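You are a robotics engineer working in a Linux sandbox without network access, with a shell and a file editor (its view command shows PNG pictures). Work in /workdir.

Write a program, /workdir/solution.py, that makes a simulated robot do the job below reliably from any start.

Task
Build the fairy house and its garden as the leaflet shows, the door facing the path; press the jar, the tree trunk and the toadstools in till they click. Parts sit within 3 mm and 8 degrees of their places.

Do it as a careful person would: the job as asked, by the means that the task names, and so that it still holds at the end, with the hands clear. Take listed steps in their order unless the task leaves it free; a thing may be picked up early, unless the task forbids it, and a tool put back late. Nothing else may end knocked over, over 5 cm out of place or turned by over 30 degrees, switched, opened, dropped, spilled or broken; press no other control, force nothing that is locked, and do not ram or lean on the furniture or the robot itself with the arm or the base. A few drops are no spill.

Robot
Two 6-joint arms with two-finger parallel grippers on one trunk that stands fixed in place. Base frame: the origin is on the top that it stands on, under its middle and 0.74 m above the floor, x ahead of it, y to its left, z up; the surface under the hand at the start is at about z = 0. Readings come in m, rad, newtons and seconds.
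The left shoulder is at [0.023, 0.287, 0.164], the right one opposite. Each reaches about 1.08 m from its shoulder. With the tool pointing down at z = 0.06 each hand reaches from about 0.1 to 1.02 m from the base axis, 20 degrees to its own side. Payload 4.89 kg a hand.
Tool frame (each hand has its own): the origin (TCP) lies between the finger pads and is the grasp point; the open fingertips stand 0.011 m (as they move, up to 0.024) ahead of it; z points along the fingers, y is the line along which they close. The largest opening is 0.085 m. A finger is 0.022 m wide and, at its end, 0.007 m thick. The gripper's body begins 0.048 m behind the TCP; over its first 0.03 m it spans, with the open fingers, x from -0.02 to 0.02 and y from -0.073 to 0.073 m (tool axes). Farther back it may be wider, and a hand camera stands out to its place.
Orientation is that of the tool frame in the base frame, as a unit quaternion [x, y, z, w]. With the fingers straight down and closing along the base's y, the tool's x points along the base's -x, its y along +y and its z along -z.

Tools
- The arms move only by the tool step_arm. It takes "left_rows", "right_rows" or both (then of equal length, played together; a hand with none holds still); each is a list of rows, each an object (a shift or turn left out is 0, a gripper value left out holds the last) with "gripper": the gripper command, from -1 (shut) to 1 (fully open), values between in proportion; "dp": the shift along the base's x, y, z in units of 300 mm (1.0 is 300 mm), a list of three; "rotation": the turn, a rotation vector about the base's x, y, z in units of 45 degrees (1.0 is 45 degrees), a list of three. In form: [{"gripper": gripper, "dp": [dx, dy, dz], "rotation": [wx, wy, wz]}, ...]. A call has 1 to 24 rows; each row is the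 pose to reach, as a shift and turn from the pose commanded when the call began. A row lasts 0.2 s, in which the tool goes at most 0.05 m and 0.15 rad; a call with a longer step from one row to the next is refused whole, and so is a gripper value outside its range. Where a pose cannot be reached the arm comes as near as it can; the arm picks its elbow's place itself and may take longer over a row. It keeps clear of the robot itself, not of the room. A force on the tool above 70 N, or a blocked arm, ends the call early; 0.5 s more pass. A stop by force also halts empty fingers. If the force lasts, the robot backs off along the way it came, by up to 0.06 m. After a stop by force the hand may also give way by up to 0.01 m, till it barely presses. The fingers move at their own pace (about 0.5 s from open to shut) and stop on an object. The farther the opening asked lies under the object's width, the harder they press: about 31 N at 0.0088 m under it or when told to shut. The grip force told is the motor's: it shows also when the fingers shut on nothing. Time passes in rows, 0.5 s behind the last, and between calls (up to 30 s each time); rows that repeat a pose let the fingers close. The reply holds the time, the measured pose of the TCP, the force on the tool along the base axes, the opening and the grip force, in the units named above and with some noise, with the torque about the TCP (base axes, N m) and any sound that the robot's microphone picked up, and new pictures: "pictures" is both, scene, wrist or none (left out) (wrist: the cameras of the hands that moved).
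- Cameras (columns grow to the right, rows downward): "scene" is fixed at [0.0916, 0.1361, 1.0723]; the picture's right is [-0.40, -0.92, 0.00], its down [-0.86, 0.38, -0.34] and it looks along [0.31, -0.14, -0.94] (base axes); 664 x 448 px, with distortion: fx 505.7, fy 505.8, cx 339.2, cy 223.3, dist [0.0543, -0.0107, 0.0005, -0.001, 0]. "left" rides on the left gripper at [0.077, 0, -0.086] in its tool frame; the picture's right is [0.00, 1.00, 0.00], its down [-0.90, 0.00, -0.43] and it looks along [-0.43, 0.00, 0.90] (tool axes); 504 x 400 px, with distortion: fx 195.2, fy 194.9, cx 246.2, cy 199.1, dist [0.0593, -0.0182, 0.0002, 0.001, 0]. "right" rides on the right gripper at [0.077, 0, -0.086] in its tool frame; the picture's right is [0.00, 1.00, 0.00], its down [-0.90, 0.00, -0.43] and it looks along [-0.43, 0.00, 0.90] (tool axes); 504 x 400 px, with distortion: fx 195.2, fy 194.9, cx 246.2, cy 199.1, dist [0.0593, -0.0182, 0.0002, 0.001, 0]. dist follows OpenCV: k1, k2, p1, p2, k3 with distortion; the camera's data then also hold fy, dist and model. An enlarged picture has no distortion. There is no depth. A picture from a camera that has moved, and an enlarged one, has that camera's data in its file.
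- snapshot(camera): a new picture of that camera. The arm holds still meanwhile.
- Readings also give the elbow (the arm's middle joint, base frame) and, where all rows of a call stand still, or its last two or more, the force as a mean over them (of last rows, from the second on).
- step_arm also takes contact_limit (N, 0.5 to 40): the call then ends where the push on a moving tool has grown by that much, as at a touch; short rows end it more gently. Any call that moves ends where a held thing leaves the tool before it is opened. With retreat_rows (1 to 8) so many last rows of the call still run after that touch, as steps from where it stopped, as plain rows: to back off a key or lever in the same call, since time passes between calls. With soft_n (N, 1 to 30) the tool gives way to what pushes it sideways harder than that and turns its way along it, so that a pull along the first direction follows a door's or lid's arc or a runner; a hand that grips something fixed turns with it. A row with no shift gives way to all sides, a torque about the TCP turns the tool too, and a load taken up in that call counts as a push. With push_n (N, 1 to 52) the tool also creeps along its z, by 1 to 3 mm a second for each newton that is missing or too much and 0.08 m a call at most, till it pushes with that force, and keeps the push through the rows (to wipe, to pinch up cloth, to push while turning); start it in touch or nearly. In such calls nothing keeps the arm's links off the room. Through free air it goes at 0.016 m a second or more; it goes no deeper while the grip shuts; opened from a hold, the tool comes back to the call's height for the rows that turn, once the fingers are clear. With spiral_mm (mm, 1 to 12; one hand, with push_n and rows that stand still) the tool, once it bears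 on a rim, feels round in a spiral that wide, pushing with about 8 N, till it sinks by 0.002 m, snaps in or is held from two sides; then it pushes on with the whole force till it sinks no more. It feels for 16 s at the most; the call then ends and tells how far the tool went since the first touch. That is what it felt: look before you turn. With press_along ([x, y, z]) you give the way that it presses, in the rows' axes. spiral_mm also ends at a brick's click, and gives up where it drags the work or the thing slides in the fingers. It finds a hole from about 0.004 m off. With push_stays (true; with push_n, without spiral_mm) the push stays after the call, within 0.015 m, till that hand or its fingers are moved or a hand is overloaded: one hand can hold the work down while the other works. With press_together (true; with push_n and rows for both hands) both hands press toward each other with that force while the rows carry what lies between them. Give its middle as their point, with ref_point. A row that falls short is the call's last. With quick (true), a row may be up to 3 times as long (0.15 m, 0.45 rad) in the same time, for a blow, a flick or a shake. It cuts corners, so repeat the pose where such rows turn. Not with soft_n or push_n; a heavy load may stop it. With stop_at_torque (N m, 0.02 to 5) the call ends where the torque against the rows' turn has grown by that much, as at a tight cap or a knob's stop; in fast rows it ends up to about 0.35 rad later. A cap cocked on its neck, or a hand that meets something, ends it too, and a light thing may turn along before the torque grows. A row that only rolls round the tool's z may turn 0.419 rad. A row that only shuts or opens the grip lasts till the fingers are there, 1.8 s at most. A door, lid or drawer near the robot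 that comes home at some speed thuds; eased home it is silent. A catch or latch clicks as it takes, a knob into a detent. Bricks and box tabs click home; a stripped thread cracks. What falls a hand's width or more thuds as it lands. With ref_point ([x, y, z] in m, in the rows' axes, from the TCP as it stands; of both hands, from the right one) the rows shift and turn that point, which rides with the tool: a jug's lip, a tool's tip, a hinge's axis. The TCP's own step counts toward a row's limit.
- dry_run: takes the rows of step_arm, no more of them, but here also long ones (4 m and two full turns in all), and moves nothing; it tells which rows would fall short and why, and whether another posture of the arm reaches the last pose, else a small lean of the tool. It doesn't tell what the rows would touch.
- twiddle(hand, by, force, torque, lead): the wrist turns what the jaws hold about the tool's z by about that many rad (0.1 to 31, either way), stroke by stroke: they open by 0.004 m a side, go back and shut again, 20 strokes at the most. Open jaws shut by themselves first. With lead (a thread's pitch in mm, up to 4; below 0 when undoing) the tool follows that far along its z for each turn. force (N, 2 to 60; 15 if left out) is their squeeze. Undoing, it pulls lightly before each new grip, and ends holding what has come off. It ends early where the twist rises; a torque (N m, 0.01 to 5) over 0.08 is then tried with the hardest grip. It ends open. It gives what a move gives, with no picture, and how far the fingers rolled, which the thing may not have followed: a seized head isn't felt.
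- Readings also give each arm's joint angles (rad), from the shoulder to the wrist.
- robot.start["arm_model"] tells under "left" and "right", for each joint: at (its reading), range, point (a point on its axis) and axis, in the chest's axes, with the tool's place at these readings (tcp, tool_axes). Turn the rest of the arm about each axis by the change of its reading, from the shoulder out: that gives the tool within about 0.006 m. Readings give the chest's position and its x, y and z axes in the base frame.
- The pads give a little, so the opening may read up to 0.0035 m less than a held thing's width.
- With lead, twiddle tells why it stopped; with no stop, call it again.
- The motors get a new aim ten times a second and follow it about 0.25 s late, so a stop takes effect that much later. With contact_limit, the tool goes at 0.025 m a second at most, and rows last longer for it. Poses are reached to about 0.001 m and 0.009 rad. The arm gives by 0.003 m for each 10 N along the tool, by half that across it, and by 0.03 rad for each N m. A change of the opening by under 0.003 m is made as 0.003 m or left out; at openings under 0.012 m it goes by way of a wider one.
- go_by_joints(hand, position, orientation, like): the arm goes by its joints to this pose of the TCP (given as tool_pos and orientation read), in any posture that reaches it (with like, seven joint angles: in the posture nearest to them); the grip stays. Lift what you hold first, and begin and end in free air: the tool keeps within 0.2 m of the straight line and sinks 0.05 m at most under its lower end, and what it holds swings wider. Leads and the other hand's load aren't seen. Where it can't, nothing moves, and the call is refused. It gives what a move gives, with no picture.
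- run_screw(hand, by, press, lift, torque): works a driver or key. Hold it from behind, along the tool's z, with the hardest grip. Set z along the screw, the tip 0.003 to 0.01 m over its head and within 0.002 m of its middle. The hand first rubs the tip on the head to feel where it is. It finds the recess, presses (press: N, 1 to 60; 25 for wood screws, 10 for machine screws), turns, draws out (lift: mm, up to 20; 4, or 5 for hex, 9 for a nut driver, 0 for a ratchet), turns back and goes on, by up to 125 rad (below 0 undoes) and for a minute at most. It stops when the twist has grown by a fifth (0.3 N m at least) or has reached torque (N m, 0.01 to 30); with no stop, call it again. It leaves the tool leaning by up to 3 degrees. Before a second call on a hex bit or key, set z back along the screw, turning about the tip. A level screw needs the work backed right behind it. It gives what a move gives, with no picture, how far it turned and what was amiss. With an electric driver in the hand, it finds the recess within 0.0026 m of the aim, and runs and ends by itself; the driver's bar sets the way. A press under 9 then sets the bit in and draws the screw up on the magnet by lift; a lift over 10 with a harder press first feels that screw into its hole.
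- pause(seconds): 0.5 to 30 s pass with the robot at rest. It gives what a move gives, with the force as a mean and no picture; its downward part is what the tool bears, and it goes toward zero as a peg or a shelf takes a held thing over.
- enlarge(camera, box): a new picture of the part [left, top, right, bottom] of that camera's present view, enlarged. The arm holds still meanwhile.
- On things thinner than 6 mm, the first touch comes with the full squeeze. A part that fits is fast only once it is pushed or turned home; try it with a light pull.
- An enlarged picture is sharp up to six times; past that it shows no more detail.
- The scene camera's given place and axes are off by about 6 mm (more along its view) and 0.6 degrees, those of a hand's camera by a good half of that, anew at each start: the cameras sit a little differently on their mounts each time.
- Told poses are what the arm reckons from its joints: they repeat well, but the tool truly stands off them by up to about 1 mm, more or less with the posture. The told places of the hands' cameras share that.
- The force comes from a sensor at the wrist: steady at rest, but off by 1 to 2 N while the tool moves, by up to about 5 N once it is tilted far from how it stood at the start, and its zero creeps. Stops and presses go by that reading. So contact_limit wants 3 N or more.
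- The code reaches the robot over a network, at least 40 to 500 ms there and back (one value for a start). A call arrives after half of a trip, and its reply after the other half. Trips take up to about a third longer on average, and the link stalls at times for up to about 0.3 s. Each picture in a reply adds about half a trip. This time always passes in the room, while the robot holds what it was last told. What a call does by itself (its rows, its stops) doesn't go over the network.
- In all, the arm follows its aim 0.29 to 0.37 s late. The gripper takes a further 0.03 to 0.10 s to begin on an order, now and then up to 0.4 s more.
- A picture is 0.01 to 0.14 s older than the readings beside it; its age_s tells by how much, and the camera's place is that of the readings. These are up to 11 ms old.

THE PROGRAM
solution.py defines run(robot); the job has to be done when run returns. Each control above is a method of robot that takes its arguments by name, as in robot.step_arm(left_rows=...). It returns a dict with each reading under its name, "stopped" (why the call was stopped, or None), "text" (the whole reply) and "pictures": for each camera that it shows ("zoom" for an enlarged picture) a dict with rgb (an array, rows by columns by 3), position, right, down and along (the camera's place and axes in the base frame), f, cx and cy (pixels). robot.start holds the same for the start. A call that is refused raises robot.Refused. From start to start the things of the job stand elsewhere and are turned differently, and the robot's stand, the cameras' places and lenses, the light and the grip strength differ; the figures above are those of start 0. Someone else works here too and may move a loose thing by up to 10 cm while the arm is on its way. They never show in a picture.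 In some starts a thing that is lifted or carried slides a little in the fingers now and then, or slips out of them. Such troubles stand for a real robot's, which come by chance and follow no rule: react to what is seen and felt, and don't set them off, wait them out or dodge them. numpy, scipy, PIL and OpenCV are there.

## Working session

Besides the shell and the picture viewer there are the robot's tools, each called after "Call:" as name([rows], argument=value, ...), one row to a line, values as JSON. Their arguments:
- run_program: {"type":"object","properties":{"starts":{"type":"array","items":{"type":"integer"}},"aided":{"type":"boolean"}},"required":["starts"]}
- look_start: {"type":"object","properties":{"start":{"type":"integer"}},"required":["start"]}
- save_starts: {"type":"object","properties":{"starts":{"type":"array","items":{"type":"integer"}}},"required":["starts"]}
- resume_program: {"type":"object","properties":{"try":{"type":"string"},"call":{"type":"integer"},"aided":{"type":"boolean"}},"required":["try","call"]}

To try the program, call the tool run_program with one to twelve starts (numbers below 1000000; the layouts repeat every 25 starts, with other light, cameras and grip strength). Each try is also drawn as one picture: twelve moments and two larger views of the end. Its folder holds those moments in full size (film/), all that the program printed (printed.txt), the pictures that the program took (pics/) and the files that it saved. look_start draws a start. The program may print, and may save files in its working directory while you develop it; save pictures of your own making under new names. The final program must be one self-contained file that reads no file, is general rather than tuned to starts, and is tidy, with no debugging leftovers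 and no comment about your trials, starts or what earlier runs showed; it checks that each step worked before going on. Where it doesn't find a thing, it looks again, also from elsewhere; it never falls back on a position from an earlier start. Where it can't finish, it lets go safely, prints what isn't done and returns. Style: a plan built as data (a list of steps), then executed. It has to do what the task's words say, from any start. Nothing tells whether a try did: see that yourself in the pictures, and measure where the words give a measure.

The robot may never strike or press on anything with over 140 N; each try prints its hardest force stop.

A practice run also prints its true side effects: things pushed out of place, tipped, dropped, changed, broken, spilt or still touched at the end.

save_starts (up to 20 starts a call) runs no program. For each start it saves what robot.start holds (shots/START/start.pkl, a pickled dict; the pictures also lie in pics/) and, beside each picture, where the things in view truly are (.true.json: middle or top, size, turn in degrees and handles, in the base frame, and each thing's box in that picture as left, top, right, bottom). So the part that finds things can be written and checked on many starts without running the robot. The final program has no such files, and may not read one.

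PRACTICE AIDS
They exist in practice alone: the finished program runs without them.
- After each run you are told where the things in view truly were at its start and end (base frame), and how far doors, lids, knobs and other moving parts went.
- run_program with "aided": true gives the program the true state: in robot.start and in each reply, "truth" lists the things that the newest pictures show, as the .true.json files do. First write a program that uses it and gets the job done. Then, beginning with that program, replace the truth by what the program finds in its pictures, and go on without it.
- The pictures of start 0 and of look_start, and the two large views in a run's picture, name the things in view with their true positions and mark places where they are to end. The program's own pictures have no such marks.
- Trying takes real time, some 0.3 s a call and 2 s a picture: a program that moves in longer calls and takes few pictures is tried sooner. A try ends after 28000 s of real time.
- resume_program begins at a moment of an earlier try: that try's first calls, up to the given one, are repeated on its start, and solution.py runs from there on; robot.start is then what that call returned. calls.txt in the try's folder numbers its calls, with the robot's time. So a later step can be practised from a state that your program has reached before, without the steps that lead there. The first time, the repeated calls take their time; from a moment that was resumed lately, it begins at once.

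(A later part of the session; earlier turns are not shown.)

```bash
cd /workdir; cat src/00_head.py src/75_grasp.py
```

```text
"""Builds the fairy house and its garden in the leaflet's order.

Every part has a shape model.  The hand cameras fit these models to pictures, a planner
chooses a hand and a grasp that suit both the place where a part lies and its seat, and
each step is looked at afterwards and repeated until the part sits where it should.
Lengths are in metres, except in the tables that say millimetres; poses are 4x4 matrices.
"""
from collections import namedtuple
from contextlib import suppress
from dataclasses import dataclass, replace
from functools import cached_property, lru_cache
from itertools import islice, product

import cv2
import numpy as np
from numpy.linalg import inv, norm
from scipy import fft
from scipy.spatial import ConvexHull
from scipy.spatial.transform import Rotation

MM = 0.001
UP = np.array([0.0, 0.0, 1.0])


class Setback(Exception):
    """An action did not work out; the caller looks again and tries anew."""


# ---------------------------------------------------------------- geometry

def shift(x=0.0, y=0.0, z=0.0):
    pose = np.eye(4)
    pose[:3, 3] = x, y, z
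    return pose


@lru_cache(maxsize=4096)
def turn(axis, degrees):
    pose = np.eye(4)
    pose[:3, :3] = Rotation.from_euler(axis, degrees, degrees=True).as_matrix()
    return pose


def twist(vector):
    """The pose for a shift (first three numbers) and a rotation vector (last three)."""
    pose = shift(*vector[:3])
    pose[:3, :3] = cv2.Rodrigues(np.array(vector[3:], float))[0]
    return pose


def moved(pose, points):
    return points @ np.swapaxes(pose[..., :3, :3], -1, -2) + pose[..., None, :3, 3]


def gap(start, end):
    """The shift and the rotation vector, in base axes, that lead from one pose to another."""
    return end[:3, 3] - start[:3, 3], Rotation.from_matrix(end[:3, :3] @ start[:3, :3].T).as_rotvec()


def unit(vectors):
    return vectors / np.maximum(norm(vectors, axis=-1, keepdims=True), 1e-12)


def angle(a, b):
    return np.degrees(np.arccos(np.clip(np.sum(unit(a) * unit(b), axis=-1), -1, 1)))


def heading(vector):
    return float(np.degrees(np.arctan2(vector[1], vector[0])))


def direction(azimuth, lean):
    """The unit vector that leans away from the vertical towards an azimuth."""
    return (turn("z", azimuth) @ turn("y", lean))[:3, 2]


def tool_facing(yaw, pitch=0.0):
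    """Fingers down, then leant about the closing line, then turned about the vertical."""
    return turn("z", yaw) @ turn("y", 180 + pitch)


# ---------------------------------------------------------------- choosing grasps

# The holds of a pad on a spot, with their costs: how far the spot lies off its middle, and behind its tip.
OFFSETS, DEPTHS = {0: 0, -4: 0.4, 4: 0.4, -7: 1.2, 7: 1.2}, {7: 0, 10: 0.1, 4.5: 0.6, 3: 1.5}
FULL = {(offset, depth): OFFSETS[offset] + DEPTHS[depth] for depth in DEPTHS for offset in OFFSETS}
CORNER = {(offset, 1.5): 0 for offset in (-8.5, -7, 7, 8.5)}

# A grip, in millimetres and degrees: the height on the part's axis that the pads close on, the part's width there,
# the turns of the closing line about that axis (None for any), the most pitch, how little it is liked, and the holds.
Grip = namedtuple("Grip", "height width turns pitch cost holds", defaults=(None, 140, 0, FULL))
ANY_TURN = range(0, 360, 15)
GRIPS = {
    "candle": [Grip(13, 35.8)],
    "jar": [Grip(62, 58, pitch=60), Grip(46, 58, cost=0.2)],
    "yellow toadstool": [Grip(31, 26)],
    "red toadstool": [Grip(31, 26)],
    "trunk": [Grip(42, 14.3), Grip(28, 15.5, cost=0.5)],
    "crown": [Grip(19, 42.8)],
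    "bird": [Grip(18.3, 16.3, (70, 80, 90, 100, 110, 250, 260, 270, 280, 290))],
    "roof": [Grip(43, 21, pitch=15)],
    "pot": [Grip(26, 16)],
    "fence": [Grip(32, 6.3, (0, 180), 30), Grip(27, 58, (90, 270), cost=1), Grip(33, 58, (90, 270), 90, 4, CORNER)],
    "arch": [Grip(62, 8.6, (0, 180), 30), Grip(38, 42.6, (90, 270), cost=1), Grip(42, 42.6, (90, 270), 90, 4, CORNER)],
}
BIRD_NECK, HEAD_AND_BEAK = 0.0256, 0.014
LYING = {"jar": 90, "yellow toadstool": 73, "red toadstool": 73, "trunk": 88, "pot": 86, "candle": 90, "bird": 84}
SLACK, MOST_LEAN, MOST_SLANT = 0.004, 92, 0.45
DROPS = {0: 0, 0.003: 1.5, 0.006: 4}                 # how far above its seat a part may be let go, and the cost

# Tool poses in the part's frame, their costs, and the width between the shut pads.
Family = namedtuple("Family", "tools costs width")
Move = namedtuple("Move", "cost hand grip family pick_opening end put_opening")


def closing_turns(pose, choice):
    """The turns about a part's axis, out of a choice or else any, at which the closing line lies about level."""
    up = pose[2, :3]
    turns = (heading(up) if norm(up[:2]) > 0.01 else 0) + np.array(ANY_TURN) if choice is None else choice
    return [yaw for yaw in turns if abs(up @ turn("z", yaw)[:3, 1]) < (0.06 if choice is None else MOST_SLANT)]


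def head_grasps(bird, pose):
    """The families of grasps that take a lying bird by its head and beak, with the pads' edges clear of its tail."""
    head = bird.points[bird.points[:, 2] > BIRD_NECK]
    for yaw in closing_turns(pose, None) if pose[2, 2] < 0.5 else ():
        across = head @ turn("z", yaw)[:3, 1]
        width, middle = min(np.ptp(across), HEAD_AND_BEAK), (across.min() + across.max()) / 2
        pitches, depths = np.array(list(product((82, 86, 90, 97, 104, 110), (7.5, 6.5, 5.5, 4.5)))).T
        tools = [shift(z=BIRD_NECK) @ tool_facing(yaw, pitch) @ shift(0.011, middle, depth * MM - fingertip(width))
                 for pitch, depth in zip(pitches, depths)]
        yield Family(np.array(tools), 8 - depths, width)


def grasps(thing, pose):
    """The families of grasps by which a part in a pose can be put into its seat."""
    for grip in GRIPS[thing.kind]:
        turns, width = closing_turns(pose, grip.turns), grip.width * MM
        pitches = [pitch for pitch in np.arange(-135, 136, 7.5) if abs(pitch) <= grip.pitch]
        aims = np.array([shift(z=grip.height * MM) @ tool_facing(yaw, pitch) for yaw in turns for pitch in pitches])
        nudges = np.array([shift(offset * MM, 0, depth * MM - fingertip(width)) for offset, depth in grip.holds])
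        if len(aims):
            costs = grip.cost + np.tile([*grip.holds.values()], len(aims))
            yield Family((aims[:, None] @ nudges).reshape(-1, 4, 4), costs, width)
    if thing.kind == "bird":
        yield from head_grasps(thing, pose)


def contacts(points, up):
    """Where closing pads meet some points, and how unsafe that hold is; all is given from between the fingertips."""
    x, y, z = points.T
    well_inside = (np.abs(x) < 0.0085) & (z < -0.0025) & (z > -0.033)
    under = [(np.abs(x - drop * up[0]) < 0.0125) & (z - drop * up[2] < 0.0015) for drop in np.arange(0, 0.03, 0.005)]
    if not well_inside.any() or z[under[0]].min() < -0.055:
        return 0, 0, np.inf
    low, high = y[well_inside].min(), y[well_inside].max()
    a, b = (points[well_inside & (np.abs(y - side) < 0.0004), ::2] for side in (low, high))
    askew = norm(np.maximum(np.maximum(a.min(axis=0) - b.max(axis=0), b.min(axis=0) - a.max(axis=0)), 0))
    in_the_way = np.ptp(y[np.any(under, axis=0)]) - (high - low)
    on_tips = sum(norm(np.ptp(patch, axis=0)) < 0.002 for patch in (a, b))
    return low, high, (8 * askew / max(high - low, MM)) ** 2 + 5 * in_the_way / MM + 3 * on_tips


def pinches(thing, pose, most_unsafe):
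    """The families of other grasps, with a level closing line, for getting a part out of a tight place."""
    points = moved(pose, np.vstack([piece.wire(thing.radius / 20) for piece in thing.pieces if piece.faces is None]))
    sites, centre = moved(pose, np.outer(np.linspace(0, 2, 7), thing.middle)), moved(pose, thing.middle)[0]
    found, floor = {}, points[:, 2].min() + 2 * UNDER_FINGERS
    for site, yaw, pitch, aside in product(sites, ANY_TURN, range(-68, 69, 17), MM * np.array([0, -3, 3, -6, 6, -8, 8])):
        tips = shift(*site) @ tool_facing(heading(pose[:3, 2]) + yaw, pitch) @ shift(aside, 0, 0.007)
        tips = raised(tips, floor + 0.011 * abs(tips[2, 0]))
        low, high, cost = contacts(moved(inv(tips), points), tips[2, :3])
        if cost < most_unsafe and 0.005 < (width := round((high - low) / 0.002) * 0.002) < WIDEST - SLACK:
            cost += 1 + 60 * norm(np.cross(site - centre, tips[:3, 1])) + (aside / 0.006) ** 2
            tool = inv(pose) @ tips @ shift(0, (low + high) / 2, -fingertip(width))
            found.setdefault(width, []).append((tool, cost))
    return [Family(*map(np.array, zip(*grips)), width) for width, grips in found.items()]


def lean_cost(ups, tools):
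    """The cost of each tool pose (rows) for each way that may be up in the part's frame (columns)."""
    lean, sideways = np.degrees(np.arccos(np.clip(-tools[:, :3, 2] @ ups.T, -1, 1))), np.abs(tools[:, :3, 1] @ ups.T)
    return np.where((lean < MOST_LEAN) & (sideways < MOST_SLANT), 0.5 * (lean / 30) ** 2 + 10 * sideways, np.inf)


def tightness(room):
    return np.interp(room, (0, *FINGER_ROOM), (1e3, 2, 0.8, 0.3, 0))


class Planner:
    """Chooses a hand and a grasp."""

    def __init__(self, arms):
        self.arms, self.room = arms, arms.room

    def best_move(self, thing, start, ends, families):
        """The best way of taking a part from one pose to any of some others; None if there is none."""
        best, ends = None, np.array(ends).reshape(-1, 4, 4)
        ups, which = np.unique(ends[:, 2, :3].round(4), axis=0, return_inverse=True)
        for family in families if len(ends) else ():
            costs = family.costs + self.room.whims(len(family.costs))
            costs = costs[:, None] + lean_cost(start[None, 2, :3], family.tools) + lean_cost(ups, family.tools)
            least = costs.min(axis=1)
            costs[costs > least[:, None] + 2] = np.inf
            order = np.argsort(least)[:np.isfinite(least).sum()]
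            for batch, hand in product(np.array_split(order, len(order) * max(len(ends) // max(len(ups), 1), 8) // 1500 + 1), PARKED):
                if len(batch) == 0 or best and least[batch[0]] + 0.3 > best.cost:
                    break
                move = self.best_of(thing, hand, start, ends, family, family.tools[batch], costs[batch][:, which.ravel()])
                best = move if move and (best is None or move.cost < best.cost) else best
        return best

    def best_of(self, thing, hand, start, ends, family, grips, costs):
        opening = family.width + SLACK
        pick_room = self.room.finger_room(hand, start @ grips, opening, thing)
        rows, columns = np.nonzero(np.isfinite(costs) & (pick_room > 0)[:, None])
        if len(rows) == 0:
            return None
        puts = ends[columns] @ grips[rows]
        put_room = self.room.finger_room(hand, puts, opening, thing)
        first, last = joints_for(hand, start @ grips[rows]), joints_for(hand, puts)
        effort = np.nan_to_num(0.15 * norm(last - first, axis=1) + 0.02 * (first[:, 5] ** 2 + last[:, 5] ** 2))
        total = costs[rows, columns] + tightness(pick_room[rows]) + tightness(put_room) + effort + 0.2 * (hand != self.arms.active)
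        best = total.argmin()
        if put_room[best] == 0:
            return None
        pick_opening, put_opening = (min(opening + room, WIDEST) for room in (pick_room[rows[best]], put_room[best]))
        return Move(total[best], hand, grips[rows[best]], family, pick_opening, ends[columns[best]], put_opening)

    def rests(self, thing, attitudes, turns=range(0, 360, 30)):
        """Poses in which a part rests on a free spot in one of these attitudes."""
        centred = [shift(*-moved(attitude, thing.middle)[0]) @ attitude for attitude in attitudes]
        resting = [shift(z=-moved(attitude, thing.points)[:, 2].min()) @ attitude for attitude in centred]
        return [shift(*spot) @ turn("z", yaw) @ attitude
                for spot in self.room.free_spots(thing, 6) for yaw in turns for attitude in resting]

    def best_drop(self, thing, start, choices, families):
        """The best move to a pose or to just above it.  `choices` holds lists of poses under their extra costs."""
        best = None
        for (cost, ends), (drop, drop_cost) in product(choices.items(), DROPS.items()):
            if best is None or cost + drop_cost + 1 < best.cost:
                move = self.best_move(thing, start, shift(z=drop) @ np.reshape(ends, (-1, 4, 4)), families)
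                if move and (best is None or move.cost + cost + drop_cost < best.cost):
                    best = move._replace(cost=move.cost + cost + drop_cost)
        return best

    def finishing_move(self, thing, start, goals):
        """The best move to a goal; a lying bird may first go in facing any way."""
        choices = {0: goals}
        if thing.kind == "bird" and start[2, 2] < 0.9:
            choices[1.5] = [goals[0] @ turn("z", yaw) for yaw in ANY_TURN]
        return self.best_drop(thing, start, choices, list(grasps(thing, start)))

    def detour(self, thing, goals, stops, families):
        """The move to one of the stops from which a finishing move is possible."""
        for _ in range(12):
            move = self.best_move(thing, thing.pose, stops, families)
            if move is None or self.finishing_move(thing, move.end, goals):
                return move
            varied = 3 if move.end[2, 2] > 0.99 else 2      # an upright part tries other spots, a lying one other bearings
            stops = [stop for stop in stops if norm(stop[:3, varied] - move.end[:3, varied]) > MM]
        return None

    def pinches(self, thing):
        """Other grasps; after some setbacks only the safe ones."""
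        return pinches(thing, thing.pose, 16 if self.room.whim < 1 else 6)

    def aside(self, thing):
        """A move that puts a part on a free spot, lying as it does now."""
        stops = self.rests(thing, [thing.pose], range(0, 360, 60))
        return self.best_move(thing, thing.pose, stops, [*grasps(thing, thing.pose), *self.pinches(thing)])

    def plan(self, thing, goals):
        """The move to a goal or, failing that, to a pose from which there is a better way on; None if there is none."""
        if move := self.finishing_move(thing, thing.pose, goals):
            return move
        rolls = closing_turns(thing.pose, None) if thing.kind in LYING else ()
        lying = self.rests(thing, [turn("y", -LYING[thing.kind]) @ turn("z", -roll) for roll in rolls])
        elsewhere = self.rests(thing, [thing.pose])
        return (self.detour(thing, goals, lying or elsewhere, list(grasps(thing, thing.pose)))
                or self.detour(thing, goals, elsewhere, self.pinches(thing)) or self.aside(thing))

    def shove(self, thing):
        """A hand, and its first and last pose, for pushing a part into the open with the shut fingertips."""
        points, relief = moved(thing.pose, thing.points), self.room.relief(thing)

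        def crowding(azimuth):
            path = points + direction(azimuth, 90) * np.array([0.01, 0.02, 0.04, 0.07, 0.1])[:, None, None]
            in_the_way, nearby = (np.maximum(relief.at(path, margin) - path[..., 2], 0) for margin in (0, 0.02))
            cramped = max(0, CRAMPED - from_shoulders(path[2, 0]))
            return 10 * in_the_way[:3].mean() + nearby.mean() + 0.1 * cramped + MM * self.room.whims(1)[0]

        low, high = points[:, 2].min(), points[:, 2].max()
        for azimuth in sorted(ANY_TURN, key=crowding)[:10]:
            way, tools = direction(azimuth, 90), []
            for pitch, yaw, height in product((0, -20, 20, -45, 45), (90, -90, 0, 180), (low + 0.002, high - 0.006)):
                tips = shift(*thing.centre[:2], max(height, low + 0.002) + 0.011 * abs(np.sin(np.radians(pitch))))
                tools.append(tips @ tool_facing(azimuth + yaw, pitch) @ shift(z=-fingertip(0)))
            run_up = np.linspace(np.min((points - thing.centre) @ way) - 0.016, 0.015, 8)
            for hand in PARKED:
                rooms = [self.room.finger_room(hand, shift(*way * along) @ np.array(tools), 0, thing) for along in run_up]
                rooms.append(self.room.finger_room(hand, shift(*way * run_up[0]) @ np.array(tools), 0))
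                for tool in np.array(tools)[np.all(rooms, axis=0)][:1]:
                    return hand, shift(*way * run_up[0]) @ tool, shift(*way * run_up[-1]) @ tool
        raise Setback(f"the fingers cannot get at the {thing.name}")
```

```bash
cd /workdir; cat src/80_handle.py src/90_plan.py
```

```text
# ---------------------------------------------------------------- picking up, putting down and pressing

LIGHT_PUSH, FIRM_PUSH, CLICK_PUSH = 9, 17, 40       # newtons
HOLDING = 6                                         # the least grip force on a part, in newtons
DOWN, ON_THE_RIM = 0.003, 0.007                     # heights above its seat up to which a part is down, or in its hole
EMPTY = 0.003                                       # fingers that shut farther hold nothing
STEEP_ENOUGH = 55                                   # degrees from the vertical, up to which a view shows the slab well


class Hands:
    """Handles one part at a time.  A grip is the tool's pose in the frame of the part."""

    def __init__(self, finder):
        self.finder, self.arms, self.room = finder, finder.arms, finder.room
        self.grip = None

    def approach(self, hand, tool, opening):
        """Sets the fingers and brings the hand to hover over a pose."""
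        self.arms.take(hand)
        self.arms.grip(hand, opening)
        self.arms.go(hand, self.room.hover(hand, tool, opening))

    def line_up(self, hand, tool):
        self.arms.straight(hand, raised(tool, self.arms.tool(hand)[2, 3]))

    def rise(self, hand):
        tool = self.arms.tool(hand)
        self.arms.straight(hand, self.room.hover(hand, tool, self.arms.opening(hand), self.arms.load), 0.012)

    def hold(self, thing, grip):
        self.room.held, self.grip, thing.pose, thing.built = thing, grip, None, False
        self.arms.load = moved(inv(grip), thing.points[::max(1, len(thing.points) // 250)])

    def let_go(self, hand, opening):
        thing, pose = self.room.held, self.arms.tool(hand) @ inv(self.grip)
        self.arms.grip(hand, opening)
        thing.pose, self.room.held, self.arms.load = pose, None, None
        self.rise(hand)

    def still_holds(self, hand):
        """Feels whether the part is still between the fingers, and notes it as lost if it is not."""
        self.arms.grip(hand, 0)
        if self.arms.opening(hand) < EMPTY:
            self.room.held.trail += (self.arms.tool(hand)[:3, 3],)
            self.room.held, self.arms.load = None, None
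        return self.room.held is not None

    def get_clear(self):
        """After a setback: puts down what the hand may still hold, right where it is, and lifts the hand."""
        hand = self.arms.active
        if self.room.held and self.still_holds(hand):
            tool = self.arms.tool(hand)
            self.arms.lower(hand, shift(z=-moved(tool, self.arms.load)[:, 2].min()) @ tool)
            self.let_go(hand, self.arms.opening(hand) + 0.008)
        elif hand:
            self.rise(hand)

    def pick_up(self, thing, move, firmly=True):
        hand, narrowest, widest = move.hand, max(move.family.width - 0.005, 0), move.family.width + 0.0025
        self.approach(hand, thing.pose @ move.grip, move.pick_opening)
        self.finder.track(thing, hand, thing.centre, thing.radius + 0.015)
        self.line_up(hand, thing.pose @ move.grip)
        if self.arms.lower(hand, thing.pose @ move.grip) > 0.002:
            raise Setback(f"the fingers met something on their way to the {thing.name}")
        self.arms.grip(hand, 0 if firmly else narrowest)
        width = self.arms.opening(hand)
        if not narrowest < width < widest or self.arms.reading[hand + "_gripper_force"] < HOLDING:
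            self.arms.grip(hand, move.pick_opening)
            raise Setback(f"the fingers closed to {width / MM:.0f} mm on the {thing.name}, which is not as planned")
        thing.trail = (thing.centre,)
        self.hold(thing, inv(thing.pose) @ self.arms.tool(hand))

    def transfer(self, thing, move, step=None):
        """Carries out a move.  `step` is the step of the plan, if the move ends in the part's seat."""
        hand, start = move.hand, thing.pose
        self.pick_up(thing, move, firmly=step is not None or thing.kind == "jar")
        try:
            self.rise(hand)
            self.seat(thing, move, step) if step else self.set_down(thing, move, move.end)
        except Setback:
            if self.still_holds(hand):
                self.set_down(thing, move, start)
                self.let_go(hand, move.pick_opening)
            raise
        self.let_go(hand, move.put_opening)

    def adjust(self, thing, move):
        """Carries out a small move without taking the part out of its hole."""
        change = move.end @ inv(thing.pose)
        self.pick_up(thing, move)
        here = self.arms.tool(move.hand)
        target = change @ here
        target[2, 3] = here[2, 3]
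        self.arms.run(move.hand, line(here, target, MM), contact_limit=2 * TOUCH)
        self.let_go(move.hand, move.put_opening)

    def shove(self, thing, hand, start, end):
        """Pushes a part along with the shut fingertips."""
        self.approach(hand, start, 0)
        if self.arms.lower(hand, start) > 0.002:
            raise Setback(f"the fingers met something on their way to the {thing.name}")
        self.arms.run(hand, line(start, end, 0.004), contact_limit=TOUCH)
        reached = self.arms.tool(hand)
        thing.pose = shift(*unit(gap(start, end)[0]) * max(0, norm(gap(start, reached)[0]) - 0.009)) @ thing.pose
        self.arms.straight(hand, line(reached, start, 0.004)[0])
        self.rise(hand)

    def bring(self, thing, move, end):
        """Hovers with a part over a pose."""
        self.arms.go(move.hand, self.room.hover(move.hand, end @ self.grip, move.put_opening, self.arms.load))
        if self.arms.opening(move.hand) < EMPTY:
            raise Setback(f"the {thing.name} has slipped out of the fingers")

    def set_down(self, thing, move, end):
        self.bring(thing, move, end)
        self.line_up(move.hand, end @ self.grip)
        self.arms.lower(move.hand, shift(z=-0.001) @ end @ self.grip)

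    def seat(self, thing, move, step):
        """Takes the part in the hand to its seat and puts it in.  A small slide in the fingers is at first left to the hole."""
        hand, slab, host = move.hand, self.room.slab, self.room.things[step.host]
        end, by_the_head = move.end.copy(), thing.kind == "bird" and move.family.width <= HEAD_AND_BEAK
        drop = (inv(slab.pose) @ end)[2, 3] - step.height * MM
        for small in (0 if by_the_head else max(0.0045, 0.15 * thing.radius), 0):
            self.bring(thing, move, end)
            seen = self.finder.in_hand(thing, hand, self.grip, by_the_head)
            if norm(gap(inv(seen), inv(self.grip))[0]) > small:
                self.hold(thing, seen)
                self.bring(thing, move, end)
            held = [replace(thing, pose=self.arms.tool(hand) @ inv(self.grip))]
            if host is not slab or angle((self.arms.tool(hand) @ CAMERA)[:3, 3] - end[:3, 3], UP) < STEEP_ENOUGH:
                self.finder.track(host, hand, end[:3, 3], 0.09 if host is slab else host.radius + 0.015, held)
            end[:2, 3] = end[:2, 3] if host is slab else host.top[:2]
            target = end @ self.grip
            if not self.room.finger_room(hand, shift(z=0.006) @ target[None], move.family.width, spare=0)[0]:
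                raise Setback(f"the {thing.name} has slid too far for its seat")
            self.line_up(hand, target)
            if self.insert(thing, hand, target, drop, step.clicks):
                return
            self.rise(hand)
        raise Setback(f"the {thing.name} does not go into its seat")

    def insert(self, thing, hand, target, drop, clicks):
        """Lowers a part into its hole, feeling for it if need be, and tells whether it went in."""
        arms, clicks_before = self.arms, self.arms.clicks

        def short():
            return arms.above(hand, target) if arms.clicks == clicks_before else 0.0

        arms.lower(hand, shift(z=-0.001 - drop) @ target)
        if short() > DOWN:
            arms.press(hand, LIGHT_PUSH, short())
        if short() > ON_THE_RIM:
            arms.feel_for_hole(hand)
        if short() > (ON_THE_RIM if clicks else DOWN):
            arms.press(hand, FIRM_PUSH, short())
        if clicks and arms.clicks == clicks_before and short() < ON_THE_RIM:
            arms.press(hand, CLICK_PUSH, short() + 0.003)
        thing.clicked = clicks and arms.clicks > clicks_before
        return short() < ON_THE_RIM

    def press_home(self, thing):
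        """Presses on top of a part with the shut fingertips."""
        tools = np.array([shift(*thing.top) @ tool_facing(yaw, pitch) @ shift(z=-fingertip(0))
                          for pitch in (0, -15, 15) for yaw in sorted(range(-180, 180, 15), key=abs)])
        for hand in sorted(PARKED, key=lambda hand: hand != self.arms.active):
            for tool in tools[self.room.finger_room(hand, shift(z=-0.008) @ tools, 0, thing) > 0][:1]:
                self.approach(hand, tool, 0)
                if self.arms.lower(hand, shift(z=-0.002) @ tool) > ON_THE_RIM:
                    raise Setback(f"the fingers met something on their way to the {thing.name}")
                self.arms.press(hand, CLICK_PUSH, 0.012)
                thing.clicked = True
                return self.rise(hand)
        raise Setback(f"the fingers cannot press on the {thing.name}")


# ---------------------------------------------------------------- the plan

# A step: the part, its seat on the slab (millimetres, degrees), what it sits on, and whether it clicks in.
Step = namedtuple("Step", "name kind at height yaw host clicks", defaults=(0, "slab", False))
PLAN = [
    Step("candle", "candle", RING, 28.5),
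    Step("jar", "jar", RING, 22, clicks=True),
    Step("yellow toadstool", "yellow toadstool", STOOL_SEATS[0], 11, clicks=True),
    Step("front red toadstool", "red toadstool", STOOL_SEATS[1], 11, clicks=True),
    Step("back red toadstool", "red toadstool", STOOL_SEATS[2], 11, clicks=True),
    Step("tree trunk", "trunk", TRUNK_SEAT, 11, clicks=True),
    Step("tree crown", "crown", TRUNK_SEAT, 62, host="tree trunk"),
    Step("bird", "bird", TRUNK_SEAT, 89, host="tree crown"),
    Step("roof", "roof", RING, 92, host="jar"),
    Step("chimney pot", "pot", RING, 131, host="roof"),
    Step("left side fence", "fence", (-107, -14), 11, 90),
    Step("left front fence", "fence", (-72, -68), 11),
    Step("right front fence", "fence", (72, -68), 11),
    Step("right side fence", "fence", (107, -14), 11, 90),
    Step("arch", "arch", (0, -68), 11),
]
SAME_TURNS = {"jar": (0,), "bird": (0,), "fence": (0, 180), "arch": (0, 180)}
HIDDEN_AT_THE_END = ("candle", "jar", "trunk")
NEAR_ENOUGH, STRAIGHT_ENOUGH = 0.003, 8
STRICTNESS = (0.7,) * 5 + (1,) * 7                  # for each attempt at a step, the share of these that is accepted
TROUBLES = (Setback, ValueError, IndexError, cv2.error)


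class Builder:
    def __init__(self, robot):
        supports = [Thing("slab", "slab"), Thing("leaflet", "leaflet"), Thing("left board", "board"), Thing("right board", "board")]
        self.room = Room(supports + [Thing(step.name, step.kind) for step in PLAN])
        self.arms = Arms(robot, self.room)
        self.finder = Finder(Eyes(robot, self.arms))
        self.planner, self.hands = Planner(self.arms), Hands(self.finder)

    def seats(self, step):
        seat = self.room.slab.pose @ shift(*np.r_[step.at, step.height] * MM) @ turn("z", step.yaw)
        return [seat @ turn("z", yaw) for yaw in SAME_TURNS.get(step.kind, ANY_TURN)]

    def misfit(self, step):
        """The seat that suits a part's turn best, the shift of the part's middle from it, and the angle."""
        thing = self.room.things[step.name]
        turned, seat = min(((np.degrees(norm(gap(seat, thing.pose)[1])), seat) for seat in self.seats(step)),
                           key=lambda pair: pair[0])
        if step.kind not in SAME_TURNS or thing.clicked and not thing.facing_known:
            turned = angle(thing.pose[:3, 2], UP)
        elif not thing.facing_known:
            turned = 180
        return seat, thing.centre - moved(seat, thing.middle)[0], turned

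    def sits_well(self, step, strictness):
        _, offset, turned = self.misfit(step)
        return norm(offset) < strictness * NEAR_ENOUGH and turned < strictness * STRAIGHT_ENOUGH

    def advance(self, step, strictness):
        """Looks at a part and does the next thing that it needs; tells whether it was found in its seat."""
        thing = self.room.things[step.name]
        self.finder.locate(thing)
        if not self.sits_well(step, strictness) and norm(self.misfit(step)[1]) < 0.008:
            self.finder.check_slab()
        seat, offset, turned = self.misfit(step)
        over_its_hole = norm(offset[:2]) < 0.008 and turned < 25 and thing.pose[2, 2] > 0.98
        if self.sits_well(step, strictness) and thing.clicked == step.clicks:
            thing.built = True
        elif over_its_hole and step.clicks and (offset[2] > 0.0015 or not thing.clicked) and offset[2] < 0.009:
            self.hands.press_home(thing)
        elif over_its_hole and abs(offset[2]) < 0.0015 and (move := self.planner.finishing_move(thing, thing.pose, [seat])):
            self.hands.adjust(thing, move)
        else:
            self.carry(step, thing)
        return thing.built

    def carry(self, step, thing):
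        """Takes a part to its seat or to a better place to start from, or else makes room round it."""
        thing.clicked, seats = False, self.seats(step)
        if move := self.planner.plan(thing, seats if thing.facing_known else self.planner.rests(thing, [np.eye(4)])):
            into_seat = norm(move.end[:3, 3] - seats[0][:3, 3]) < max(DROPS) + MM
            return self.hands.transfer(thing, move, step if into_seat else None)
        for other in self.room.neighbours(thing):
            if self.finder.examine(other) and (move := self.planner.aside(other)):
                return self.hands.transfer(other, move)
        return self.hands.shove(thing, *self.planner.shove(thing))

    def build(self, step):
        self.room.things[step.name].built, self.room.whim = False, 0.0
        for strictness in STRICTNESS:
            try:
                if self.advance(step, strictness):
                    return
            except TROUBLES as trouble:
                print(f"{step.name}: {trouble}; trying again")
                self.room.whim += 0.4
                self.recover(step)
        raise Setback(f"the {step.name} could not be put in its place")

    def recover(self, step):
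        """Gets the hand clear and checks what else may have moved."""
        thing = self.room.things[step.name]
        with suppress(*TROUBLES):
            self.hands.get_clear()
            self.arms.park()
            self.finder.check_slab()
            if thing.pose is not None:
                self.finder.look_round(thing.centre)

    def prepare(self):
        self.arms.clear_the_table()
        for attempts_left in (2, 1, 0):
            try:
                return self.finder.map_the_table()
            except TROUBLES:
                self.room.whim += 0.8
                if not attempts_left:
                    raise

    def inspect(self):
        """The steps whose parts no longer seem to sit in their places."""
        views = self.finder.check_slab()
        parts = [(step, self.room.things[step.name]) for step in PLAN if step.kind not in HIDDEN_AT_THE_END]
        return [step for step, part in parts if agreement(part, part.pose, views, self.room.known(part)) < LIKELY]


def run(robot):
    builder = Builder(robot)
    try:
        builder.prepare()
        for step in PLAN:
            builder.build(step)
        for step in builder.inspect():
            builder.build(step)
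        print("The fairy house and its garden are built.")
    except TROUBLES as trouble:
        print(f"Stopped: {trouble}. Not done:", ", ".join(part.name for part in builder.room.parts if not part.built))
    with suppress(*TROUBLES):
        builder.hands.get_clear()
        builder.arms.park()
```

```bash
cd /workdir; cat src/70_find.py src/65_label.py
```

```text
# ---------------------------------------------------------------- keeping track of the things

SURE, LIKELY = 0.5, 0.34                 # scores of a match
CONVINCING = 0.62                        # merit of a match
SIDES = {"left": 1, "right": -1}
TABLE_MIDDLE = np.array([0.4, 0.05, 0.0])
MOUNT_PLAY = np.array([0.003] * 3 + [0.006] * 3)
LEVEL_NUDGE = np.array([0.003, 0.003, 1e-4, 1e-6, 1e-6, 0.03])
SLIDE = np.array([0.003, 0.0003, 0.003, 0.015, 0.15, 0.03])
SWIVEL = np.array([0.001, 0.0005, 0.001, 0.1, 0.05, 0.15])
SEARCH_ORDER = ["roof", "crown", "arch", "trunk", "pot", "bird", "yellow toadstool", "red toadstool", "jar", "candle", "fence"]


class Finder:
    """Keeps the poses of the things in the room up to date."""

    def __init__(self, eyes):
        self.eyes, self.arms, self.room = eyes, eyes.arms, eyes.room

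    def hand_for(self, place):
        beside = place[1] - (TABLE_MIDDLE if self.room.slab.pose is None else self.room.slab.centre)[1]
        return self.arms.active if self.arms.active and abs(beside) < 0.13 else "left" if beside >= 0 else "right"

    def sweep(self, place, radius, distance, count, taken=(), **wishes):
        """Pictures of a place from several sides."""
        views = []
        for _ in range(count):
            views.append(self.eyes.look(self.hand_for(place), place, radius, distance, taken=[*taken, *views], **wishes))
        return views

    def find_support(self, thing, views, place, span):
        others = [other for other in self.room.known(thing) if not other.built]
        match = pinpoint(thing, best_views(views, place, 5), others, place, span, Relief([]), 4)
        if match.merit > CONVINCING:
            self.move(thing, match.pose)
        return match.merit > CONVINCING

    def move(self, thing, pose):
        """Notes a new pose; what is built on the slab goes with it."""
        for part in self.room.parts:
            if thing is self.room.slab and part.built:
                part.pose = pose @ inv(thing.pose) @ part.pose
        thing.pose = pose

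    def find_slab(self):
        """Finds the slab and the leaflet from high up."""
        views, slab = [], self.room.slab
        for across in (0, 0.12, -0.12):
            views += self.sweep(TABLE_MIDDLE + (0, across, 0), 0.34, 0.42, 2, views, lean=14)
            if (self.find_support(slab, views, TABLE_MIDDLE, 0.24)
                    and self.find_support(self.room.leaflet, views, slab.centre + (0.2, 0, 0), 0.2)):
                return views
        raise Setback("the slab and the leaflet are not to be seen")

    def check_slab(self):
        """Measures the slab's pose anew, and gives the pictures."""
        slab = self.room.slab
        views = self.sweep(slab.centre + 0.02 * UP, 0.15, 0.32, 3)
        fit = refine(slab, slab.pose, views, self.room.known(slab), FLATLY)
        if fit.support > 0.45:
            self.move(slab, fit.pose)
        elif not self.find_support(slab, views, slab.centre, 0.13):
            raise Setback("the slab is not to be seen")
        return views

    def calibrate(self, hand):
        """Measures how a camera sits on its hand, from pictures of the slab with the hand turned several ways."""
        slab, views = self.room.slab, []
        for yaw, azimuth in ((-70, 90), (0, 180), (70, 270), (0, 0)):
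            tools = np.array([shift(*(slab.centre + distance * direction(azimuth, lean))) @ tool_facing(yaw + 25 * SIDES[hand])
                              @ shift(*-CAMERA[:3, 3]) for lean in (14, 0) for distance in (0.27, 0.31)])
            for tool in tools[self.room.aloft(hand, tools, WIDEST, spare=SPARE)][:1]:
                self.arms.go(hand, tool)
                views.append(self.eyes.shoot(hand, slab.centre, 0.13))
        if len(views) < 2 or not self.find_support(slab, views, slab.centre, 0.04):
            raise Setback("the slab is not where it was")
        fit = refine(slab, slab.pose, views, [], FLATLY, reaches=(7, 6, 4, 3, 2, 1.2, 0.8, 0.8), mount_leeway=MOUNT_PLAY)
        if fit.support < 0.45:
            raise Setback("the pictures of the slab do not agree")
        slab.pose, self.eyes.mounts[hand] = fit.pose, self.eyes.mounts[hand] @ fit.mount
        return views

    def map_the_table(self):
        """Finds the slab, the leaflet, the two boards and all parts."""
        views, slab, beside = self.find_slab(), self.room.slab, {}
        for hand, side in SIDES.items():
            views += self.calibrate(hand)
            beside[hand] = slab.centre + (-0.03, 0.27 * side, 0)
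            views += self.sweep(beside[hand], 0.2, 0.38, 3)
        views += self.sweep(slab.centre, 0.2, 0.38, 2)
        for view in views:
            view.camera = view.told @ self.eyes.mounts[view.hand]
        self.room.leaflet.pose = refine(self.room.leaflet, self.room.leaflet.pose, views, [slab], FLATLY, reaches=(8, 5, 3, 2)).pose
        for hand, place in beside.items():
            board = self.room.things[hand + " board"]
            if not (self.find_support(board, views, place, 0.15)
                    or self.find_support(board, self.sweep(place, 0.3, 0.42, 3, views), place, 0.25)):
                raise Setback(f"the {board.name} is not to be seen")
        self.search(views, slab.centre, 0.6)
        self.search_everywhere(views)

    def search(self, views, place, span):
        """Looks for the missing parts in some pictures, and goes closer where these leave a doubt."""
        for least in (SURE, LIKELY):
            for kind in SEARCH_ORDER:
                wanted = [part for part in self.room.missing() if part.kind == kind]
                for hunch in hunches(wanted[0], views, self.room.known(), place, span, 3 + 2 * len(wanted)) if wanted else ():
                    match = pinpoint(wanted[0], best_views(views, hunch), self.room.known(), hunch, 0.027, self.room.ground(hunch), 2)
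                    if match.score > least:
                        wanted[0].pose = match.pose
                        if least == SURE or self.examine(wanted[0]):
                            wanted.pop(0)
                    if not wanted:
                        break

    def search_everywhere(self, taken=()):
        for ahead, across in product((0.05, -0.13), (-0.2, -0.4, 0, 0.2, 0.4)):
            if self.room.missing():
                place = self.room.slab.centre + (ahead, across, 0)
                with suppress(Setback):
                    self.search(self.sweep(place, 0.15, 0.32, 3, taken), place, 0.2)

    def examine(self, thing):
        """Looks closely at a part where it is thought to be, and tells whether it is there."""
        place, others, jar = thing.centre, self.room.known(thing), thing.kind == "jar"
        views = []

        def look(count):
            views.extend(self.sweep(place, thing.radius + 0.022, 0.22, count, views, thing=thing, lean=45 if jar else 27))

        for count in (2, 1):
            look(count)
            match = pinpoint(thing, views, others, place, 0.02, self.room.ground(place), guesses=[thing.pose])
            if not 0.25 < match.score < SURE + 0.05:
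                break
        if match.score < LIKELY + 0.06:
            thing.pose, thing.trail = None, (place,)
            return False
        pose = match.pose
        if thing.kind == "bird":
            pose = refine(thing, pose @ turn("z", beak_turn(thing, pose, views)), views, others).pose
            pose = pose @ turn("z", beak_turn(thing, pose, views))
        pose = self.room.settled(thing, thing.upright(pose))
        if jar:
            pose = max(pose, pose @ UPENDED, key=lambda way: stonework(way, views))
            while (door := door_turn(pose, views)) is None and pose[2, 2] > 0.99 and len(views) < 6:
                look(1)
            thing.facing_known = door is not None and pose[2, 2] > 0.99
            pose = pose @ turn("z", door or 0)
        thing.pose = pose
        return True

    def look_round(self, place):
        """Checks the loose parts near a place, and searches there for those that are missing."""
        views = self.sweep(place, 0.15, 0.32, 3)
        doubtful = {part: part.pose for part in self.room.parts
                    if part.pose is not None and not part.built and len(near := best_views(views, part.centre)) > 1
                    and agreement(part, part.pose, near, self.room.known(part)) < 0.25}
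        for part in doubtful:
            part.pose = None
        self.search(views, place, 0.22)
        for part, pose in doubtful.items():
            part.pose = pose if part.pose is None else part.pose

    def locate(self, thing):
        """Measures a part's pose, searching ever wider if it is not where it was."""
        if thing.pose is not None and self.examine(thing):
            return
        for place in [*thing.trail, None]:
            self.search_everywhere() if place is None else self.look_round(place * (1, 1, 0))
            if thing.pose is not None and self.examine(thing):
                return
        raise Setback(f"the {thing.name} is not to be seen")

    def track(self, thing, hand, place, radius, held=()):
        """Checks from where the hand is that a thing has not been moved, and corrects a part's place."""
        view = self.eyes.shoot(hand, place, radius)
        others = [*self.room.known(thing), *held]
        fit = refine(thing, thing.pose, [view], others, LEVEL_NUDGE, reaches=(3, 2, 1.2, 0.8, 0.8))
        if fit.support < 0.35 or norm(moved(fit.pose, thing.middle)[0] - thing.centre) > 0.004:
            raise Setback(f"the {thing.name} is not where it was")
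        thing.pose = thing.pose if thing is self.room.slab else fit.pose

    def in_hand(self, thing, hand, grip, by_the_head):
        """The tool's pose in the frame of the part that it holds, which may have slid from `grip`."""
        tool = self.arms.tool(hand)
        pose = tool @ inv(grip)
        view = self.eyes.shoot(hand, moved(pose, thing.middle)[0], thing.radius + 0.012)
        pads = tool @ shift(-0.008 * by_the_head, 0, fingertip(view.opening) - 0.007)
        fit = refine(thing, pose, [view], self.room.known(), SWIVEL if by_the_head else SLIDE, pads,
                     reaches=(4, 3, 2, 1.2, 0.8, 0.6))
        if fit.support < 0.35:
            raise Setback(f"the {thing.name} has slid in the fingers")
        seen = inv(fit.pose) @ tool
        return turn("z", heading(grip[:3, 1]) - heading(seen[:3, 1])) @ seen


# ---------------------------------------------------------------- which way the jar and the bird face

LABEL_RADIUS, LABEL_MIDDLE = 0.029, 0.04525
STONES = np.arange(18, 27, 0.5) * MM            # heights of the stonework, next to the mouth
DOOR = np.arange(22, 46, 1.0) * MM              # heights at which the door has its full width
DOOR_WIDTH = 46                                 # degrees
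UPENDED = shift(z=2 * LABEL_MIDDLE) @ turn("x", 180)


def unwrap(pose, view, heights):
    """The tints of a band of the label, a column a degree, and how squarely the view shows each of them."""
    normals = np.c_[circle(360), np.zeros(360)]
    points = LABEL_RADIUS * normals + heights[:, None, None] * UP
    facing = np.sum(unit(moved(inv(pose), view.eye) - points) * normals, axis=-1)
    pixels = view.project(moved(pose, points)).astype(np.float32)
    band = tints(cv2.remap(view.smooth, pixels, None, cv2.INTER_LINEAR)) - view.cast
    return band, np.maximum(facing - 0.15, 0) * view.shows(pixels)


def stonework(pose, views):
    """How much of the band where the stones should be is darker than the paper beside it."""
    total, weight = 0.0, 1e-6
    for view in views:
        band, facing = unwrap(pose, view, STONES)
        shade = np.percentile(band[..., 2], 75, axis=0) - band[..., 2]
        total += np.sum(facing * np.clip(shade / 0.08 - 1, 0, 1))
        weight += facing.sum()
    return total / weight


def door_turn(pose, views):
    """How far the jar must be turned about its axis to have the blue door on its -y side; None if no door shows."""
    blue, weight = np.zeros(360), np.zeros(360)
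    for view in views:
        band, facing = unwrap(pose, view, DOOR)
        blue += np.sum(facing * np.clip((band[..., 1] - band[..., 0]) / 0.35 - 0.2, 0, 1), axis=0)
        weight += facing.sum(axis=0)
    blue = np.where(weight > 0.3, blue / np.maximum(weight, 1e-6) - 0.5, 0)
    offsets = (np.arange(360) - np.arange(360)[:, None] + 180) % 360 - 180
    template = np.where(np.abs(offsets) <= DOOR_WIDTH / 2, 1, -1) * (np.abs(offsets) <= DOOR_WIDTH / 2 + 10)
    door = int(np.argmax(template @ blue))
    if template[door] @ blue < 0.36 * np.abs(template[door]).sum():
        return None
    share = np.abs(template[door]) * (blue + 0.5)
    return door + offsets[door] @ share / share.sum() + 90


def beak_turn(bird, pose, views):
    """How far the bird must be turned about its axis for its beak, head and tail to cover their colours."""
    turns, cover = np.arange(0, 360, 3), np.zeros(120)
    for view in views:
        chances = view.likeness(view.smooth)
        chances[..., COLOUR_INDEX["yellow"]] += chances[..., COLOUR_INDEX["clay"]]
        for number, degrees in enumerate(turns):
            layers, numbers, _ = paint(strokes(view, bird.pieces, pose @ turn("z", degrees), True), view.project, view.size)
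            for colour, weight in (("blue", 1), ("yellow", 3)):
                mask = np.isin(numbers, [k for k, stroke in enumerate(layers) if stroke.piece.colour == colour])
                cover[number] += weight * np.sum(chances[mask, COLOUR_INDEX[colour]] - 0.3)
    return turns[cover.argmax()]
```

```bash
cd /workdir; awk 'length>120{print FILENAME":"FNR": "$0}' src/10*.py src/30*.py src/55*.py src/60*.py
```

```text
src/10_shapes.py:93:             + [lathe("wood", (28.8, 22), (28.8, 32), at=RING), spot("dark", 25.5, 32, RING), spot("wood", 21.5, 32, RING)],
src/30_room.py:90:         return self.relief_of([thing for thing in self.known() if thing.kind in SUPPORTS or thing.built and place[2] > PERCH])
src/55_fit.py:27:             if angle(other.centre - view.eye, view.ray(view.size / 2)) < view.spread + 70 * other.radius / norm(other.centre - view.eye)]
src/55_fit.py:29:             + [stroke for other in near for stroke in strokes(view, other.pieces, other.pose, False, set(near) - {other})])
src/55_fit.py:54:         along = np.interp(np.linspace(0, run[-1], int(min(run[-1] / 4 + 4, 400)), endpoint=False), run, np.arange(len(run)))
src/55_fit.py:73:     own = np.take_along_axis(view.likeness(profile), np.array([COLOUR_INDEX[ink] for ink in inks])[:, None, None], -1)[..., 0]
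src/55_fit.py:115:             step = np.linalg.solve(rows.T * trust @ rows + np.diag(stiffness), rows.T * trust @ misses - stiffness * change)
src/60_search.py:17:     "bird": {0: range(0, 360, 30), 60: (-90, 90), 88: (-120, -60, 0, 60, 120), 112: (-120, -60, 0, 60, 120), 145: (-90, 90)},
src/60_search.py:30:         found += [turn("z", 360 * k / count) @ turn("x", tilt) @ turn("z", roll) for k in range(count) for roll in rolls]
src/60_search.py:95:         kernels = [share * (mask / mask.sum() - band / max(band.sum(), 1)) for share, mask, band in zip(shares, masks, bands)]
src/60_search.py:97:         return 0.6 * fft.irfft2(np.sum(spectra.conj() * self.spectra[[*colours, -2, -1]], axis=0), size)[:shifts, :shifts]
src/60_search.py:125:               for level in ([floor.max()] if floor.max() > PERCH else np.float32([0, 0.018, 0.022, 0.032])) if level in floor}
src/60_search.py:169:         usable = chart.seen & ~widened(chart.known == "paper", 4) & ~widened(~np.isin(chart.known, ("none", "wood", "lawn")))
```

```bash
cd /workdir; cat src/40_motion.py; cat dev/ed.py
```

```text
# ---------------------------------------------------------------- moving the arms

PARKED = {"left": shift(0.38, 0.58, 0.27) @ tool_facing(0), "right": shift(0.38, -0.52, 0.27) @ tool_facing(0)}
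ROW_SHIFT, ROW_TURN, ROWS_A_CALL = 0.04, 0.135, 20
TOUCH = 4.5                 # newtons
GIVE = 0.0003               # how far the arm gives under a push along the tool, per newton


def line(start, end, step=ROW_SHIFT):
    """Evenly spaced poses after `start`, up to `end`."""
    offset, spin = gap(start, end)
    count = int(max(1, np.ceil(norm(offset) / step), np.ceil(norm(spin) / ROW_TURN)))
    origin = shift(*start[:3, 3])
    return np.array([origin @ twist(np.r_[offset, spin] * t) @ inv(origin) @ start
                     for t in np.arange(1, count + 1) / count])


def swing(hand, start, end):
    """Poses after `start`, up to `end`, for an even motion of the joints, if both are within reach."""
    first, last = joints_for(hand, np.array([start, end]))
    if np.isnan(first + last).any():
        return line(start, end)

    def poses(count):
        return posture(hand, np.linspace(first, last, count + 1))[0]

    trial = poses(12)
    longest = max(max(norm(offset) / ROW_SHIFT, norm(spin) / ROW_TURN) for offset, spin in map(gap, trial, trial[1:]))
    return poses(int(np.ceil(max(12 * longest, np.abs(last - first).max() / 0.2, 1))))[1:]


def raised(pose, height):
    return shift(z=max(0.0, height - pose[2, 3])) @ pose


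class Arms:
    """Moves one arm at a time while the other is parked."""

    def __init__(self, robot, room):
        self.robot, self.room = robot, room
        self.reading = robot.start
        self.active, self.stops = None, []
        self.load = None                # points of the part in the active hand, in the tool's frame
        self.idle_force = np.zeros(3)
        self.clicks = 0
        for hand, pose in PARKED.items():
            room.resting_arm[hand] = np.hstack(posture(hand, joints_for(hand, pose[None]))[1])[0]

    def tool(self, hand):
        pose = shift(*self.reading[hand + "_tool_pos"])
        pose[:3, :3] = Rotation.from_quat(self.reading[hand + "_orientation"]).as_matrix()
        return pose

    def opening(self, hand):
        return float(np.clip(self.reading[hand + "_width"], 0, WIDEST))

    def above(self, hand, pose):
        return self.tool(hand)[2, 3] - pose[2, 3]

    def send(self, hand, rows, **options):
        """Runs one call, and tells why it was stopped, if it was."""
        try:
            self.reading = self.robot.step_arm(**{hand + "_rows": rows}, **options)
        except self.robot.Refused as refusal:
            raise Setback(f"the robot refused a move ({refusal})") from refusal
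        self.clicks += any(said.startswith("heard") and ("snap" in said or "click" in said)
                           for said in self.reading["text"].splitlines())
        return self.reading["stopped"]

    def run(self, hand, poses, **options):
        """Goes through some poses, and tells why the arm stopped on the way, if it did."""
        for part in np.array_split(poses, int(np.ceil(len(poses) / ROWS_A_CALL))):
            rows = [{"dp": list(offset / 0.3), "rotation": list(spin / (np.pi / 4))}
                    for offset, spin in (gap(self.tool(hand), pose) for pose in part)]
            if stopped := self.send(hand, rows + rows[-1:], **options):
                return stopped
            if norm(gap(self.tool(hand), part[-1])[0]) > 0.008:
                raise Setback("the arm fell short of its aim")
        return None

    def follow(self, hand, poses):
        """Moves through free air."""
        if stopped := self.run(hand, poses):
            raise Setback(stopped)

    def straight(self, hand, pose, step=ROW_SHIFT):
        self.follow(hand, line(self.tool(hand), pose, step))

    def lower(self, hand, pose):
        """Goes down to a pose until something is touched, slowly at the end; gives the height still to go."""
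        self.idle_force = np.array(self.reading[hand + "_force"])
        near = shift(z=min(0.014, self.above(hand, pose))) @ pose
        self.run(hand, np.r_[line(self.tool(hand), near, 0.005), line(near, pose, 0.002)], contact_limit=TOUCH)
        return self.above(hand, pose)

    def press(self, hand, force, travel):
        """Presses straight down, step by step, up to a force or a travel; after a click only lightly."""
        start, aim, clicks = self.tool(hand)[:3, 3], np.zeros(3), self.clicks
        for _ in range(20):
            felt, gone = self.reading[hand + "_force"] - self.idle_force, self.tool(hand)[:3, 3] - start
            lacking = (force if self.clicks == clicks else min(force, 2 * TOUCH)) - felt[2]
            if lacking < 0 or -gone[2] > travel:
                break
            step = np.r_[np.clip((GIVE * felt[:2] - gone[:2]) / 2, -MM, MM), -min(GIVE * lacking + MM, 0.0025)]
            aim = aim + step
            if self.send(hand, [{"dp": list(step / 0.3)}]):
                return
        self.send(hand, [{"dp": list((self.tool(hand)[:3, 3] - start - aim) / 0.3)}])

    def feel_for_hole(self, hand):
        self.send(hand, [{}] * 5, push_n=2 * TOUCH, press_along=[0, 0, -1], spiral_mm=4)

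    def grip(self, hand, opening):
        if abs(opening - self.opening(hand)) > 0.002:
            self.send(hand, [{"gripper": float(np.clip(2 * opening / WIDEST - 1, -1, 1))}])

    def route(self, hand, start, end):
        """The lowest free way: straight up, across, straight down.  None if there is none."""
        for height in np.arange(min(start[2, 3], end[2, 3]), 0.46, 0.025):
            a, b = raised(start, height), raised(end, height)
            if not self.room.reachable(hand, np.r_[line(start, a), line(end, b)]).all():
                continue
            for across in (line(a, b), swing(hand, a, b)):
                finely = np.concatenate([[a]] + [line(p, q, 0.014) for p, q in zip([a, *across], across)])
                if self.room.aloft(hand, finely, self.opening(hand), self.load if hand == self.active else None).all():
                    legs = [(start, line(start, a)), (a, across), (b, line(b, end))]
                    return [poses for first, poses in legs if not np.allclose(first, poses[-1], atol=3e-4)]
        return None

    def way(self, hand, start, end):
        """A route, if need be by way of the middle of the arm's reach."""
        if (legs := self.route(hand, start, end)) is not None:
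            return legs
        for x, height in product((0.38, 0.3), (0.26, 0.32)):
            between = MIRROR[hand] @ shift(x, -0.16, height) @ tool_facing(0) @ MIRROR[hand]
            halves = self.route(hand, start, between), self.route(hand, between, end)
            if None not in halves:
                return halves[0] + halves[1]
        return None

    def take(self, hand):
        if self.active not in (None, hand):
            self.park()
        self.active = hand

    def go(self, hand, end):
        """Moves to a pose; out of a corner the arm first goes back by its last few stops."""
        self.take(hand)
        here, legs = self.tool(hand), []
        for stop in [here, *self.stops[:4]]:
            if (back := self.route(hand, here, stop)) is not None:
                here, legs = stop, legs + back
                if (onward := self.way(hand, here, end)) is not None:
                    self.stops.insert(0, end)
                    for poses in legs + onward:
                        self.follow(hand, poses)
                    return
        raise Setback("there is no free way for the arm")

    def park(self):
        if self.active:
            self.go(self.active, PARKED[self.active])
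            self.active, self.stops = None, []

    def clear_the_table(self):
        for hand, parked in PARKED.items():
            self.straight(hand, parked)


def sub(path, old, new):
    s=open(path).read(); assert s.count(old)==1,(path,old[:60],s.count(old)); open(path,'w').write(s.replace(old,new))
def between(path, a, b, new):
    s=open(path).read(); i=s.index(a); j=s.index(b,i) if b else len(s); open(path,'w').write(s[:i]+new+s[j:])
```

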